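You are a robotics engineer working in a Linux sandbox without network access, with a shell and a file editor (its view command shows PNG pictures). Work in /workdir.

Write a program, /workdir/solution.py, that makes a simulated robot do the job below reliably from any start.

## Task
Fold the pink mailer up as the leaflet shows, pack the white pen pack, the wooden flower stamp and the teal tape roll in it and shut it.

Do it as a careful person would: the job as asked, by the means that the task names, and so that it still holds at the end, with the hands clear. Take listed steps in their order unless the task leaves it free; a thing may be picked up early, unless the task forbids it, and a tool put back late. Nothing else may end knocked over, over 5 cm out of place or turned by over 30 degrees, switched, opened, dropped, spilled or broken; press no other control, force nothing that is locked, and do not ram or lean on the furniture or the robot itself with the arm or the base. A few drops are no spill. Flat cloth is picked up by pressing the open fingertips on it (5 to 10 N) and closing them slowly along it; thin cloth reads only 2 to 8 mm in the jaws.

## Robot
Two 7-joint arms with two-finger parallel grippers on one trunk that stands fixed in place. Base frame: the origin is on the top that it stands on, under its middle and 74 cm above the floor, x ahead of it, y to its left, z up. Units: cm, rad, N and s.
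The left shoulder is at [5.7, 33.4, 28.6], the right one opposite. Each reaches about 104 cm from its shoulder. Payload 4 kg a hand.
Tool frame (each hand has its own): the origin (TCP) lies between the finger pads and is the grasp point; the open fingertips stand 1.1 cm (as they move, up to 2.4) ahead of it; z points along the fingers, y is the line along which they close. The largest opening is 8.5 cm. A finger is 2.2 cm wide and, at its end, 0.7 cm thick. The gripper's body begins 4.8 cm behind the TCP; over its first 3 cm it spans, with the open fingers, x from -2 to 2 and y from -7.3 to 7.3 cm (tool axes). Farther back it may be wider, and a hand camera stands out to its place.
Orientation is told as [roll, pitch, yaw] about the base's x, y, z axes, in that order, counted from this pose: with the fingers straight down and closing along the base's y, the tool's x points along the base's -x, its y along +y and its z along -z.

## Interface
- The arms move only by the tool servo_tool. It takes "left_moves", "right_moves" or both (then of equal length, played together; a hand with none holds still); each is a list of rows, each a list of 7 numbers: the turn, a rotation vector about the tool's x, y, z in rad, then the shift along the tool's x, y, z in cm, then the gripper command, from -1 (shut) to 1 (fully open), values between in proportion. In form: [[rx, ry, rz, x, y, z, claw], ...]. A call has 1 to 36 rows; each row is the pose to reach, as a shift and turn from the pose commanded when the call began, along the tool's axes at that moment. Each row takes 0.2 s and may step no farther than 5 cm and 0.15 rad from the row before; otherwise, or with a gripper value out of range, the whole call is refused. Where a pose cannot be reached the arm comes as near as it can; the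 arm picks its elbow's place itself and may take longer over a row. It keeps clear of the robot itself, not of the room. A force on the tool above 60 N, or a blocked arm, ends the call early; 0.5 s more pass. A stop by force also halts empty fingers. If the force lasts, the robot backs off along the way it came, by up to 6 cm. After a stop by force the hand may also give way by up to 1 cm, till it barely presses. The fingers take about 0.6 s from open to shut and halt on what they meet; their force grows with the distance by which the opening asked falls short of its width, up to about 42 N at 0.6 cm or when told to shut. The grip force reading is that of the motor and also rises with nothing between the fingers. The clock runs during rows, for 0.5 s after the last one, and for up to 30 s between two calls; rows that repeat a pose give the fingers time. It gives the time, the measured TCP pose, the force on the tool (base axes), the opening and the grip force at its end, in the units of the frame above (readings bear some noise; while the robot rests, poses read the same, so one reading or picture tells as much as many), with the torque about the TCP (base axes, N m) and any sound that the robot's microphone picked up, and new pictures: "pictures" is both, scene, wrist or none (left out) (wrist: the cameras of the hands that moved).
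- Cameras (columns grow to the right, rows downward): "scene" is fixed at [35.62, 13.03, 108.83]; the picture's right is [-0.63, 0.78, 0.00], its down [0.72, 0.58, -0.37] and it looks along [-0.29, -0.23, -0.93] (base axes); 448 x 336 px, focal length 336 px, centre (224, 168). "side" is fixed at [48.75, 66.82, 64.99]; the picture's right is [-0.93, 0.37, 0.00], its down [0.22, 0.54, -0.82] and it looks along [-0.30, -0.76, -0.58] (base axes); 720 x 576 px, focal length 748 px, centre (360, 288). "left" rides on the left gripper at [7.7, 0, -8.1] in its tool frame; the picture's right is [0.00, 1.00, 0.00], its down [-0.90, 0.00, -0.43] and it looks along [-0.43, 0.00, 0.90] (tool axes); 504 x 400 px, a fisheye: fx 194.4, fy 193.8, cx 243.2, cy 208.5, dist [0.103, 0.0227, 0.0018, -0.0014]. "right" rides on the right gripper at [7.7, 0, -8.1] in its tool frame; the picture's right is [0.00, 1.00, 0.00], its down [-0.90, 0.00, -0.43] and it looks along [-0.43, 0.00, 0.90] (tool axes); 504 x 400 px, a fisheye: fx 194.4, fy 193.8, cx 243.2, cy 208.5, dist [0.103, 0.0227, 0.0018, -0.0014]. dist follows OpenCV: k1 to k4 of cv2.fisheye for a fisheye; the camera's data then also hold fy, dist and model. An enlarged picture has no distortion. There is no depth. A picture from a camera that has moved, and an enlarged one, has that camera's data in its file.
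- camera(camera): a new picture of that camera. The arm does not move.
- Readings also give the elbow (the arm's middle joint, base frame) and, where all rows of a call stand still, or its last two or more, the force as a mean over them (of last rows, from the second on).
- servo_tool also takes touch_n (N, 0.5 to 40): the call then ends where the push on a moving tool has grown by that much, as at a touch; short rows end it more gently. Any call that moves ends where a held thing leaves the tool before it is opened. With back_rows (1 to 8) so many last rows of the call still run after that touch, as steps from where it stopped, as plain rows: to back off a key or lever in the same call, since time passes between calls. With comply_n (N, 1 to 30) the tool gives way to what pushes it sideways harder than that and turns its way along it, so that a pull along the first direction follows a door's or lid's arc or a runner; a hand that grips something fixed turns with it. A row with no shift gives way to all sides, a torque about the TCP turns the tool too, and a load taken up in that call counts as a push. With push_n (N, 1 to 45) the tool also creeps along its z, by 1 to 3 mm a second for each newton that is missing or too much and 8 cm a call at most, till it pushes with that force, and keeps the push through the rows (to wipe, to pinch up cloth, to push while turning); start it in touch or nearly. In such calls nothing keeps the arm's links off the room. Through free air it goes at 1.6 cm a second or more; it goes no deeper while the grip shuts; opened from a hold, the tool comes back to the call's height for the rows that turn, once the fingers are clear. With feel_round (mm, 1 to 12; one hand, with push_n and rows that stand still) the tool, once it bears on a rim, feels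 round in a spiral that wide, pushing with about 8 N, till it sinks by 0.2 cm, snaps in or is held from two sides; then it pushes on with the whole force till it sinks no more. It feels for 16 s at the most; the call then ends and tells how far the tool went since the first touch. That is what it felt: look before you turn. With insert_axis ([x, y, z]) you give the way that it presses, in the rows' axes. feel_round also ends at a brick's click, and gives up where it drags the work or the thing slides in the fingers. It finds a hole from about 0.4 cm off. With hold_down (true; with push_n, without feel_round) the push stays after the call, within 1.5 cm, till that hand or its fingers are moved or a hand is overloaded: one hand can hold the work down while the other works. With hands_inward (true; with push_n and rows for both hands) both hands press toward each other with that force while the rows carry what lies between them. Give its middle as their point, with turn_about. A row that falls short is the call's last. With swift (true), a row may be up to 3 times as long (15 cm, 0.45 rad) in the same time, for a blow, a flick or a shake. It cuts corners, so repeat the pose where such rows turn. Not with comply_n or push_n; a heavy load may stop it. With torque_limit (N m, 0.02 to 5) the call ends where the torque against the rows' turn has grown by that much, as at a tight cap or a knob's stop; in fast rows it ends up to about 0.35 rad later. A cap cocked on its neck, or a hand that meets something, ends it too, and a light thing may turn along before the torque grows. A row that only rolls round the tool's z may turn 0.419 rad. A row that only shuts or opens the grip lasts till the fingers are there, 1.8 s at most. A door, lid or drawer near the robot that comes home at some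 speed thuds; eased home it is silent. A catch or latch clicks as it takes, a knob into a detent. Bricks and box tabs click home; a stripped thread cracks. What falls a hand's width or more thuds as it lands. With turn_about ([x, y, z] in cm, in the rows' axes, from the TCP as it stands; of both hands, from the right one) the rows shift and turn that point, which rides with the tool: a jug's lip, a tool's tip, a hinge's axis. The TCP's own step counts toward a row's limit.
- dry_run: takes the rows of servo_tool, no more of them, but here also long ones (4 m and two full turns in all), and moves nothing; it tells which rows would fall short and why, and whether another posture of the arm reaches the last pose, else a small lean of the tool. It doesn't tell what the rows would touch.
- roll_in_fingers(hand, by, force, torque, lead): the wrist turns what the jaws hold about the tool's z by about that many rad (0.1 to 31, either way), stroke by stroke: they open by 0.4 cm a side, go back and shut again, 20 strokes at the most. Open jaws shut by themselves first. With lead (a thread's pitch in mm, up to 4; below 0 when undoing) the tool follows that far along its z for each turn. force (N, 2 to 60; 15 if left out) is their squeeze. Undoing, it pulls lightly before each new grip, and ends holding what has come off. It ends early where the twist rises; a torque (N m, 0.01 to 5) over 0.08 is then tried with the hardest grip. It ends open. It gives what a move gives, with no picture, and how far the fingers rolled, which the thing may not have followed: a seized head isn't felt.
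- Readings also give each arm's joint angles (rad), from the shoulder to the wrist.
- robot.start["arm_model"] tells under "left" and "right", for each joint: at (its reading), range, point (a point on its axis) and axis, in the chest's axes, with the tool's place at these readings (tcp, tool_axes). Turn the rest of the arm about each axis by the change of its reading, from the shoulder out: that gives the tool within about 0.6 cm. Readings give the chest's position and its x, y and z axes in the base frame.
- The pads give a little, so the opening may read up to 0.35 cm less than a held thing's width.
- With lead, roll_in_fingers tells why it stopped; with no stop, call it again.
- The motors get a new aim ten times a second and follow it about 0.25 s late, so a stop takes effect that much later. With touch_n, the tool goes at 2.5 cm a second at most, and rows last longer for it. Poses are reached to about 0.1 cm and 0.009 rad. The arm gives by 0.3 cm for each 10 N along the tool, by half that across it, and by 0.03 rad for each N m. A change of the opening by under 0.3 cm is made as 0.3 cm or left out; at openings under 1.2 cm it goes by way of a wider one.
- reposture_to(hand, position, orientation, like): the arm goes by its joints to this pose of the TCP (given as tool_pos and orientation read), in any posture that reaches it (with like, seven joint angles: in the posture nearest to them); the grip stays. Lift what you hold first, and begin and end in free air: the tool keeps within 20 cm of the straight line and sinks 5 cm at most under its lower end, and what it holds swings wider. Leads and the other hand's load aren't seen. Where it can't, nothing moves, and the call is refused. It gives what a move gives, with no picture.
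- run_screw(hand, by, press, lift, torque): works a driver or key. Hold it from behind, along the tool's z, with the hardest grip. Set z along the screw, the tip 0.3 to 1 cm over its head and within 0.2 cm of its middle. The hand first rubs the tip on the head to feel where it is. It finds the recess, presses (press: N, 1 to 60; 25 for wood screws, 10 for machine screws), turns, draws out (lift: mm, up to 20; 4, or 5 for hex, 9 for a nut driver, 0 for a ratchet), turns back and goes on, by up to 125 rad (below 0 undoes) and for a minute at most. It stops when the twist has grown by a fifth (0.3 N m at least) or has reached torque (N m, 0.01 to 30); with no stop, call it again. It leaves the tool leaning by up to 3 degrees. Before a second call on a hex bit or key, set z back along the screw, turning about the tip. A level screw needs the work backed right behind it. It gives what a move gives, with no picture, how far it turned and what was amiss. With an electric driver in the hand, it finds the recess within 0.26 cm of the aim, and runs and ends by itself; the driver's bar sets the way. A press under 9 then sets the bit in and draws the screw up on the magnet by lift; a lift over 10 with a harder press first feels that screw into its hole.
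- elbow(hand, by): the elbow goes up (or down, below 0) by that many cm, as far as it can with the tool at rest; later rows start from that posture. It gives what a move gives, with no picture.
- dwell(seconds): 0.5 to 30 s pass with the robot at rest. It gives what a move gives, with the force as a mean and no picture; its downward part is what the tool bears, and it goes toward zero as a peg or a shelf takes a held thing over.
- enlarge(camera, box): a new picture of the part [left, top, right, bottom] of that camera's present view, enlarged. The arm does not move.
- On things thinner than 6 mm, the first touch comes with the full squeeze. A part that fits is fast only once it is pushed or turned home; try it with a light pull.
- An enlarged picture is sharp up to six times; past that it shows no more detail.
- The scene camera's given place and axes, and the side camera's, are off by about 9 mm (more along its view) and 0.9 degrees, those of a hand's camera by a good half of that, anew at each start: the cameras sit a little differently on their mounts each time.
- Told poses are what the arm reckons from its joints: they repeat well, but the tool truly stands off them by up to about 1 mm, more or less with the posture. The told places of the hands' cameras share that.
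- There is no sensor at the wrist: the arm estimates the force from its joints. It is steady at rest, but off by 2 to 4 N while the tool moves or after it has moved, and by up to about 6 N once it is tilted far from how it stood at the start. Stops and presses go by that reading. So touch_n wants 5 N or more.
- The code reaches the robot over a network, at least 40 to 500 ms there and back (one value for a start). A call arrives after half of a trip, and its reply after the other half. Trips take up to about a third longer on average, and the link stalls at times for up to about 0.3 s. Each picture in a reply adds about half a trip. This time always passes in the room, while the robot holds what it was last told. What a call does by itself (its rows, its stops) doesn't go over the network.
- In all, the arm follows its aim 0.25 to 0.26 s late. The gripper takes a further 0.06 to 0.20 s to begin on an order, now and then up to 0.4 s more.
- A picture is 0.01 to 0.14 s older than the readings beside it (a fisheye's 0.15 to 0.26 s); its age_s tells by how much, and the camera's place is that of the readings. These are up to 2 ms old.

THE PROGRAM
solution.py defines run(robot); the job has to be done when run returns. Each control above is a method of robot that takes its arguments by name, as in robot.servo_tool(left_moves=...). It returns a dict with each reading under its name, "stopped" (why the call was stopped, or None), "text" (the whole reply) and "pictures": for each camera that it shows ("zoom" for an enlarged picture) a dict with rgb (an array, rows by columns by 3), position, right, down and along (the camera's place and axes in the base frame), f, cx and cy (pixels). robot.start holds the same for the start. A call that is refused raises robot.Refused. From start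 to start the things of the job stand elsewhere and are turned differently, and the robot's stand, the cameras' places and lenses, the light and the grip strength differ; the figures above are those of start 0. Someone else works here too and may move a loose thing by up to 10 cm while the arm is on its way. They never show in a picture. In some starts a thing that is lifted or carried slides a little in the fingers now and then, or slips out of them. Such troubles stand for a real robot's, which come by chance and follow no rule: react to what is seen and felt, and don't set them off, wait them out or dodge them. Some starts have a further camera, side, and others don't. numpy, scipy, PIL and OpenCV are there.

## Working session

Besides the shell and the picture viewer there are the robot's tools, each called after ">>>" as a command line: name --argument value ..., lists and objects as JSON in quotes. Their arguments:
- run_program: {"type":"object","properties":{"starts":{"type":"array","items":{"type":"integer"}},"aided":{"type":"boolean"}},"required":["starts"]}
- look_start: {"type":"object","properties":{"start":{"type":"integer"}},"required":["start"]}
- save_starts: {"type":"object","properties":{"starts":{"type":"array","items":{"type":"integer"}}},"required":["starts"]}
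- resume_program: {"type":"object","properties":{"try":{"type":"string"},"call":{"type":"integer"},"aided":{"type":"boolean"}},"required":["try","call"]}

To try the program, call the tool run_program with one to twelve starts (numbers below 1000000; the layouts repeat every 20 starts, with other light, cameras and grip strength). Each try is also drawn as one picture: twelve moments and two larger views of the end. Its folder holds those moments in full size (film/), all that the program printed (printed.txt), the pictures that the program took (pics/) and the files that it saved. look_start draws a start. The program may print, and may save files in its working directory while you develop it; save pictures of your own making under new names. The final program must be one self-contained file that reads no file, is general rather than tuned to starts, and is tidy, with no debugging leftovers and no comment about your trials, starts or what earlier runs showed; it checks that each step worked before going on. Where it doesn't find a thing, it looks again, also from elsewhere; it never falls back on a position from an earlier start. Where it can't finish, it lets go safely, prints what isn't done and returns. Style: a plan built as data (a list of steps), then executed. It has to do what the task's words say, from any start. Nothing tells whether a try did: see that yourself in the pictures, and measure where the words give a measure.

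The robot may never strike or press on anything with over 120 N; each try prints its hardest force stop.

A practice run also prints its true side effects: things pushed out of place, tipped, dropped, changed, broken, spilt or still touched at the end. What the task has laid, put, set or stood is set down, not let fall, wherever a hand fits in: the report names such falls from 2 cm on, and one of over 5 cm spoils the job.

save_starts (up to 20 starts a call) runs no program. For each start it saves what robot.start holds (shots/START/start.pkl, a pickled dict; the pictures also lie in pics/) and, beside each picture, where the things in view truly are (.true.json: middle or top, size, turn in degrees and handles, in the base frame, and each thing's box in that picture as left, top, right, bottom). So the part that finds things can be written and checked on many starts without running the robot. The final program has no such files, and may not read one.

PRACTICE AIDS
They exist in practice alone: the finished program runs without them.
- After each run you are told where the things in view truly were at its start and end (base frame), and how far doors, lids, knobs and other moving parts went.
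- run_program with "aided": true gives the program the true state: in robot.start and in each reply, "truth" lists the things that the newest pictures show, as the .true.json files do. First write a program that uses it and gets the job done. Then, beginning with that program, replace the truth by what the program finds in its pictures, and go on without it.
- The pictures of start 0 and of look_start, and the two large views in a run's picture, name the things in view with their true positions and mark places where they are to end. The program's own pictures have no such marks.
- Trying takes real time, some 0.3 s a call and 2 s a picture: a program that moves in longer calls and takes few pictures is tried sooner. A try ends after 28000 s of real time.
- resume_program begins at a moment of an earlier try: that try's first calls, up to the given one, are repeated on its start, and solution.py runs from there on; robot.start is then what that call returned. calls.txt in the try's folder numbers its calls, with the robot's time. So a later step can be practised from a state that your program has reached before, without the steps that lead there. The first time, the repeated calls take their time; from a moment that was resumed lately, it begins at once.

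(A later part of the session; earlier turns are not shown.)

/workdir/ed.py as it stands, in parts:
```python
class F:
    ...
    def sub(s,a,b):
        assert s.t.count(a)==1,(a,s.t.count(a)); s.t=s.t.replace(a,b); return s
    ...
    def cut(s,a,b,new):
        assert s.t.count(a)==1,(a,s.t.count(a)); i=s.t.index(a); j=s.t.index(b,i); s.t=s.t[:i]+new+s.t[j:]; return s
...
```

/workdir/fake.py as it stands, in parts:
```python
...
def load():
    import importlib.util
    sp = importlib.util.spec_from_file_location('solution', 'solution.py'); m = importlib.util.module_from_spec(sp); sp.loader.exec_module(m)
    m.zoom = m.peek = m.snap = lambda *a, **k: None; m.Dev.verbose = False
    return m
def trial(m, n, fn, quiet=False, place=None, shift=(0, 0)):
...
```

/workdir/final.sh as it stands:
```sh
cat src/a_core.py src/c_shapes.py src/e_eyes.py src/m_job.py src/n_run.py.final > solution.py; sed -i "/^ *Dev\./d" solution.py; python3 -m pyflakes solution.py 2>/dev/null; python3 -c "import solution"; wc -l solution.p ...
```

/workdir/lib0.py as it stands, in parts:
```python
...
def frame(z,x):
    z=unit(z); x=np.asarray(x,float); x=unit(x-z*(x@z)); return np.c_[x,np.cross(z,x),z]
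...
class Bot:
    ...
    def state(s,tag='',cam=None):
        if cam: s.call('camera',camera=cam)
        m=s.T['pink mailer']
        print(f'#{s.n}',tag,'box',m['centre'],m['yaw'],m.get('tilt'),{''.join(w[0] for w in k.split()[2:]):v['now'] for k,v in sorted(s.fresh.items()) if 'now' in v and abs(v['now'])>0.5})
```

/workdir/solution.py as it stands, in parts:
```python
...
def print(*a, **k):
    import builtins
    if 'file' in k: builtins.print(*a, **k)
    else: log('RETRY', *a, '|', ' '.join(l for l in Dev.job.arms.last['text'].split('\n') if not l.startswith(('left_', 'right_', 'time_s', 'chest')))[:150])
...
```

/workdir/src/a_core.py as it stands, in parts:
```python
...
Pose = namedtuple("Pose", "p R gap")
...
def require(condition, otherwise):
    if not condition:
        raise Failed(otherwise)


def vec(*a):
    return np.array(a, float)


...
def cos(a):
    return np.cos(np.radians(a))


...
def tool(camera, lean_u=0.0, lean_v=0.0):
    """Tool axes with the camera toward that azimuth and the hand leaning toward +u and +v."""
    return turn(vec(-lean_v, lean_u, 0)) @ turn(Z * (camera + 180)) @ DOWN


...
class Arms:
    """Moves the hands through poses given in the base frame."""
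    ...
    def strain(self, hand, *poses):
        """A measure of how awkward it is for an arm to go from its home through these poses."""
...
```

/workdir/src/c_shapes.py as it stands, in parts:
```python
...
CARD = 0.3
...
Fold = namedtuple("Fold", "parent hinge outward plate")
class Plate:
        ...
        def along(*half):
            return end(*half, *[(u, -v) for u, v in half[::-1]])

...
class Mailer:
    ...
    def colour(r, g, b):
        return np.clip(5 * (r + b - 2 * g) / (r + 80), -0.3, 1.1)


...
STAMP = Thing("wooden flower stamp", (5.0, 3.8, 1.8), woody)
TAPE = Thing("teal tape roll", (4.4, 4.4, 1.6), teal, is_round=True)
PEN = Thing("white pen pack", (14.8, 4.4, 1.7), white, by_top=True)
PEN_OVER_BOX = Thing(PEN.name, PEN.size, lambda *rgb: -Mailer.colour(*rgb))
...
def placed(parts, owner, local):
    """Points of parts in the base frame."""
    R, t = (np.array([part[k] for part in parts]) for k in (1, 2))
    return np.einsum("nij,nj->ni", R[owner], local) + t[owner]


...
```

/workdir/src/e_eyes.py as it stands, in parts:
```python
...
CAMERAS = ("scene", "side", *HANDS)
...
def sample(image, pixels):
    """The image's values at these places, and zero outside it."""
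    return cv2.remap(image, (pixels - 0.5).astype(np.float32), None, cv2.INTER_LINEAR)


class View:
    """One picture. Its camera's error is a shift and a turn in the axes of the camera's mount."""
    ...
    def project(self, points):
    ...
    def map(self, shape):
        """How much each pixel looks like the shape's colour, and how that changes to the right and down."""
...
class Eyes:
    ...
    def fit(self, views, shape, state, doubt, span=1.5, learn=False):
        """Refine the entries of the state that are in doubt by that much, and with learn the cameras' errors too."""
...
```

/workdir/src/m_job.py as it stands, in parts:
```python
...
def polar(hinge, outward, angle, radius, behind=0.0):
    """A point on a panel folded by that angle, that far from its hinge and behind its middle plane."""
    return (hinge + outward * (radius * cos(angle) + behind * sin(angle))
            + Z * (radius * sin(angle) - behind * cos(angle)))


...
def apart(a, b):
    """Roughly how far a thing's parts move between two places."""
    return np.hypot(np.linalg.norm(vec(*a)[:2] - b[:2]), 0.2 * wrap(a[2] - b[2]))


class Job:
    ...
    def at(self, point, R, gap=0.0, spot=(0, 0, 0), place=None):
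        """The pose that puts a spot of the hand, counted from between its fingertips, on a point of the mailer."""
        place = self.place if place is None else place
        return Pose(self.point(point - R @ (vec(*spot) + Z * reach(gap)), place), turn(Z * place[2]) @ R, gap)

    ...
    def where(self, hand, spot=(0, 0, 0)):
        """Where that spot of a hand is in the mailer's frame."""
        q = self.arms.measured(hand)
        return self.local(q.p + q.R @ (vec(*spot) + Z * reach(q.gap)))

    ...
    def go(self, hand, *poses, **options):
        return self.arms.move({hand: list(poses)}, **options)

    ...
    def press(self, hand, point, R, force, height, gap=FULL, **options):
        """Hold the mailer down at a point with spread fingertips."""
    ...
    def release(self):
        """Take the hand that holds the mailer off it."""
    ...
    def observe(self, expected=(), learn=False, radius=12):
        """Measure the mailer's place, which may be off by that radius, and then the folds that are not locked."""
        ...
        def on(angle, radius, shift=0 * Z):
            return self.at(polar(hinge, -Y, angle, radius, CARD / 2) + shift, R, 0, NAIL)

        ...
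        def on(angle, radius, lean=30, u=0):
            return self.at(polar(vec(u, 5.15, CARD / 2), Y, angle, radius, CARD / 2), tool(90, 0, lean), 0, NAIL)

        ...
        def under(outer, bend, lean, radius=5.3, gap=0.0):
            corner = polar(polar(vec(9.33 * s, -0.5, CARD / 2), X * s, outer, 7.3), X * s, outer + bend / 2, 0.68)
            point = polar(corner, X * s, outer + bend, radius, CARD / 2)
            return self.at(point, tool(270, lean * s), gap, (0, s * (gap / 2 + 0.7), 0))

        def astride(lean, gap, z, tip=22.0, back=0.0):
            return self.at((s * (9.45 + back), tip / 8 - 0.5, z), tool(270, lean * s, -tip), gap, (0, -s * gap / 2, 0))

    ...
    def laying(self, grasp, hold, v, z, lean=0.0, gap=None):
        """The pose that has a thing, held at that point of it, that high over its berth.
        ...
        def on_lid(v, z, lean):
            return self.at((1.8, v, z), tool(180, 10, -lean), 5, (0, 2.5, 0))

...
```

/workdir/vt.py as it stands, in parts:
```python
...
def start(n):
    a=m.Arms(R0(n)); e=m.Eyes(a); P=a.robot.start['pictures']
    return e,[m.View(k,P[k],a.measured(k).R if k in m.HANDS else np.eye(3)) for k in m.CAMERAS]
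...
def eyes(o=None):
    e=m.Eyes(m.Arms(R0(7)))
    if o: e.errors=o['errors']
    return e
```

```bash
cd /workdir && cat > k4.py <<'E'
from fake import *
import hashlib, json
m=load(); H=hashlib.md5()
c=m.Arms.call
def call(self,name,**k):
    H.update(json.dumps([name,{a:np.round(b,4).tolist() if isinstance(b,list) else b for a,b in k.items()}],default=float).replace('-0.0,','0.0,').encode()); return c(self,name,**k)
m.Arms.call=call
def f(j):
    j.arms.robot.picking=True
    for what,a,*args in m.PLAN: a(j,*args)
for n in (0,5): trial(m,n,f,quiet=True)
print(H.hexdigest())
E
python3 k4.py; cat > e9.py <<'E'
from ed import F
with F('a_core') as f:
    f.sub('''        excess = np.r_[np.abs(joints[:, 5]) - 105, np.abs(joints[:, 6]) - 145, 5 * (np.abs(spans - 46) - 18), rolls - 100]
''','''        excess = np.r_[(np.abs(joints[:, 5:]) - (105, 145)).ravel(), 5 * (np.abs(spans - 46) - 18), rolls - 100]
''')
    f.sub('''DOWN = np.diag([-1.0, 1.0, -1.0])
FULL = 8.5
''','''DOWN = np.diag([-1.0, 1.0, -1.0])  # the tool's axes at zero roll, pitch and yaw
FULL = 8.5  # the largest opening
''')
    f.sub('''"right": (0, 55)}''','''"right": (0, 55)}  # how far each elbow may swing outward''')
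with F('c_shapes') as f:
    f.sub('''CARD = 0.3
SHUT = vec(9.5, 5.4, 7.7)
''','''CARD = 0.3  # the card's thickness
SHUT = vec(9.5, 5.4, 7.7)  # an upper corner of the shut box
''')
    f.sub('''        folds["inner", s] = Fold(("top", s), 17.31 * s * X, s * X, along((17.31, 4.9), (24.43, 4.65), (24.43, 1), (24.67, 0.9)))
''','''        folds["inner", s] = Fold(("top", s), 17.31 * s * X, s * X, along(*inner))
''')
    f.sub('''        ear = ((9.0''','''        inner = ((17.31, 4.9), (24.43, 4.65), (24.43, 1), (24.67, 0.9))
        ear = ((9.0''')
with F('e_eyes') as f:
    f.sub('''        ahead, out = (self.project(placed(parts, owner, local + 0.05 * d)) - pixel for d in (np.cross(Z, outward), outward))
''','''        ahead, out = (self.project(placed(parts, owner, local + 0.05 * direction)) - pixel
                      for direction in (np.cross(Z, outward), outward))
''')
    f.sub('''        self.fixed = {name: View(name, picture) for name, picture in arms.robot.start["pictures"].items() if name in CAMERAS[:2]}
''','''        pictures = arms.robot.start["pictures"]
        self.fixed = {name: View(name, pictures[name]) for name in CAMERAS[:2] if name in pictures}
''')
    f.sub('''"""So many states, shifted within that radius and turned by one of these angles, that best cover the shape's colour.''','''"""So many states, shifted within that radius and turned by these angles, that best cover the shape's colour.''')
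    f.sub('''        layers = {k: np.array([sample(view.map(shape)[0], view.project(grid + Z * points[levels == k, 2].mean())) for view in views])
                  for k in set(levels)}
''','''        planes = {level: grid + Z * points[levels == level, 2].mean() for level in set(levels)}
        layers = {level: np.array([sample(view.map(shape)[0], view.project(plane)) for view in views])
                  for level, plane in planes.items()}
''')
    f.sub('''                contrast = sum(np.tanh(2.5 * (colour(point, level) - colour(beside, level))) for point, beside, level in pairs)
''','''                contrast = sum(np.tanh(2.5 * (colour(point, level) - colour(beside, level)))
                               for point, beside, level in pairs)
''')
with F('m_job') as f:
    f.cut('WORKER = {','def polar(','''WORKER = {1: "left", -1: "right"}  # the hand that works at each end of the mailer
NAIL = vec(-1.1, 0, 0)  # the edge of the shut fingertips that faces away from the camera
SQUEEZE = 0.8  # by how much a grip's opening falls short of the thing's width

# Balls (x, y, z, radius) that cover a hand, in its tool frame.
BULK = ((0, 3.6, 1.7, 1.8), (0, -3.6, 1.7, 1.8), (0, 6, -6, 2.5), (0, -6, -6, 2.5), (8.2, 0, -10, 4), (3, 0, -18, 8))

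# Where the hands look for the mailer, where the left one looks for the things, and where it waits for the right one.
LOOKOUT = {"right": Pose(vec(32, -26, 20), tool(150), FULL), "left": Pose(vec(32, 8, 20), tool(195), FULL)}
ROUND = [Pose(vec(*point), tool(camera), FULL)
         for *point, camera in ((42, 18, 22, -25), (30, 14, 16, -10), (50, 8, 18, -60), (42, -8, 24, 0))]
PARK = Pose(vec(46, 38, 26), tool(0), FULL)

# The x, y and yaw that the mailer is slid to for each part of the work, so that both arms reach what they need.
BENCH = {"crease": (31, -19, 75), "back": (24, -19, 68), "pack": (26, -11, 96),
         1: (27.6, -19.7, 77.5), -1: (26, -8, 104)}

# How a thing is gripped: across that width, so far along it, with these tool axes and from one of these sides.
# Over the box it is seen as the shape held, and it may sit off its place in the fingers by that play.
Grip = namedtuple("Grip", "width along axes flips held play")
GRIPS = {PEN: Grip(4.4, 4.5, tool(0, 13), (0, 180), PEN_OVER_BOX, 2.2),
         STAMP: Grip(5.0, 0, tool(270, 0, -15), (0, 180), STAMP, 1.2),
         TAPE: Grip(4.4, 0, tool(270, 0, -15), range(0, 360, 15), TAPE, 1.2)}

# Where a thing goes on the box's floor, its tilt as it lands, its lean on the way in, and the ways round it may lie.
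Berth = namedtuple("Berth", "u v tilt lean ways")
BERTHS = {PEN: Berth(0, -1.5, -13, 9, [0, 180]),
          STAMP: Berth(3.3, 2.8, -14, 0, [0]),
          TAPE: Berth(-3.5, 2.7, 13, 0, [0])}
Grasp = namedtuple("Grasp", "thing hand flip way")


''')
    f.sub('''        best = max((self.eyes.fit(views, Mailer, g, doubt, radius / 8, learn) for g in guesses), key=lambda f: f.support)
''','''        fits = [self.eyes.fit(views, Mailer, guess, doubt, radius / 8, learn) for guess in guesses]
        best = max(fits, key=lambda fit: fit.support)
''')
    f.sub('''        self.press("left", (8 if self.state["yaw"] > 90 else -1.5, 0, CARD), tool(270, 0, 12), 32, 16, learn="front" not in self.state)
''','''        u = 8 if self.state["yaw"] > 90 else -1.5
        self.press("left", (u, 0, CARD), tool(270, 0, 12), 32, 16, learn="front" not in self.state)
''')
    f.sub('''(0, 2.25, 0)) for v, z in ((-15''','''(0, 2.25, 0))
                 for v, z in ((-15''')
    f.sub('''        self.go("left", *[self.at(p, tool(270, 0, 12), FULL) for p in ((self.where("left")[0] + 3.5, 3.5, 8), (12, 3.5, 14))])
''','''        way_out = (self.where("left")[0] + 3.5, 3.5, 8), (12, 3.5, 14)
        self.go("left", *[self.at(point, tool(270, 0, 12), FULL) for point in way_out])
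''')
    f.sub('''94, 88, 80)], on(65, 7),''','''94, 88, 80)],
                on(65, 7),''')
    f.sub('''            point = vec(9 * s, 5.55 if side > 0 else -5.15, 1.7) + radius * along - ahead * (0.15 + 1.1 * abs(cos(angle)))
''','''            point = hinge + radius * along - ahead * (0.15 + 1.1 * abs(cos(angle)))
''')
    f.sub('''1 if wall == "back" else -1
''','''1 if wall == "back" else -1
        hinge, R = vec(9 * s, 5.55 if side > 0 else -5.15, 1.7), tool(270, 48 * s)
''')
    f.sub('''(90, 3.2), (105, 3.4)''','''(90, 3.2),
               (105, 3.4)''')
    f.sub('''self.at((17 * s, 0, 3), tool(270, 48 * s)), 0 if''','''self.at((17 * s, 0, 3), R), 0 if''')
    f.sub('''*[self.at(p, tool(270, 48 * s)) for p in ((14 * s, 2 * side, 2), (17 * s, 0, 3))])''','''self.at((14 * s, 2 * side, 2), R), self.at((17 * s, 0, 3), R))''')
    f.sub('''            self.go(hand, *[self.at((7.5 * s, v, 14), R) for v in (12, 10.5, 9.3, 8.3, 7.3, 6.5, 5.8, 5.3, 5.3, 5.6, 5.9, 6.2, 6.5, 6.8, 7.5, 9)])
''','''            push, ease_off = (12, 10.5, 9.3, 8.3, 7.3, 6.5, 5.8, 5.3), (5.3, 5.6, 5.9, 6.2, 6.5, 6.8, 7.5, 9)
            self.go(hand, *[self.at((7.5 * s, v, 14), R) for v in push + ease_off])
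''')
    f.sub('''under(45, 28, 45), *[under(60, 42, 48, gap=g) for g in''','''under(45, 28, 45),
                    *[under(60, 42, 48, gap=gap) for gap in''')
    f.sub('''        self.go(hand, *[astride(0, gap, z) for gap, z in ((2.2, 2), (1.8, 2.15), (1.4, 2.3), (1, 2.45), (1, 2.6), (1, 2.75))])
''','''        squeeze = (2.2, 2), (1.8, 2.15), (1.4, 2.3), (1, 2.45), (1, 2.6), (1, 2.75)
        self.go(hand, *[astride(0, gap, z) for gap, z in squeeze])
''')
    f.sub('''"""Look over the table, from one place after another, till the thing is found. Gives the states of all unpacked things."""''','''"""Look from one place after another till the thing is found. Gives the states of all unpacked things."""''')
    f.sub('''0) for top in (12 * Z,''','''0)
                 for top in (12 * Z,''')
    f.sub('''            total = self.arms.strain(grasp.hand, pose, self.laying(grasp, grip.along * X, 0, 0)) + 50 * self.tried[grasp]
''','''            total = self.arms.strain(grasp.hand, pose, self.laying(grasp, grip.along * X, 0, 0))
''')
    f.sub('''            return total

''','''            return total + 50 * self.tried[grasp]

''')
    f.sub('''on_lid(-2.6, 9, 20), on_lid(-3.3, 8, 15)''','''on_lid(-2.6, 9, 20),
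                on_lid(-3.3, 8, 15)''')
    f.sub('''        self.release()
        self.observe()

    def seek''','''        self.release()
        self.observe()
        require(apart(self.place, BENCH["pack"]) < 3, "the box is not where the hands reach into it")

    def seek''')
E
python3 e9.py; sh build.sh; python3 k4.py; grep -n -A8 "^def polar" src/m_job.py | head -5; awk 'length>120{print FILENAME":"FNR": "$0}' src/a_core.py src/c_shapes.py src/e_eyes.py src/m_job.py; sh final.sh; cp solution.py v/final1.py
```

```text
54240abcefa9022f8619bb5a884678db
54240abcefa9022f8619bb5a884678db
39:def polar(hinge, outward, angle, radius, behind=0.0):
40-    """A point on a panel folded by that angle, that far from its hinge and behind its middle plane."""
41-    return (hinge + outward * (radius * cos(angle) + behind * sin(angle))
42-            + Z * (radius * sin(angle) - behind * cos(angle)))
43-
1312 solution.py
```

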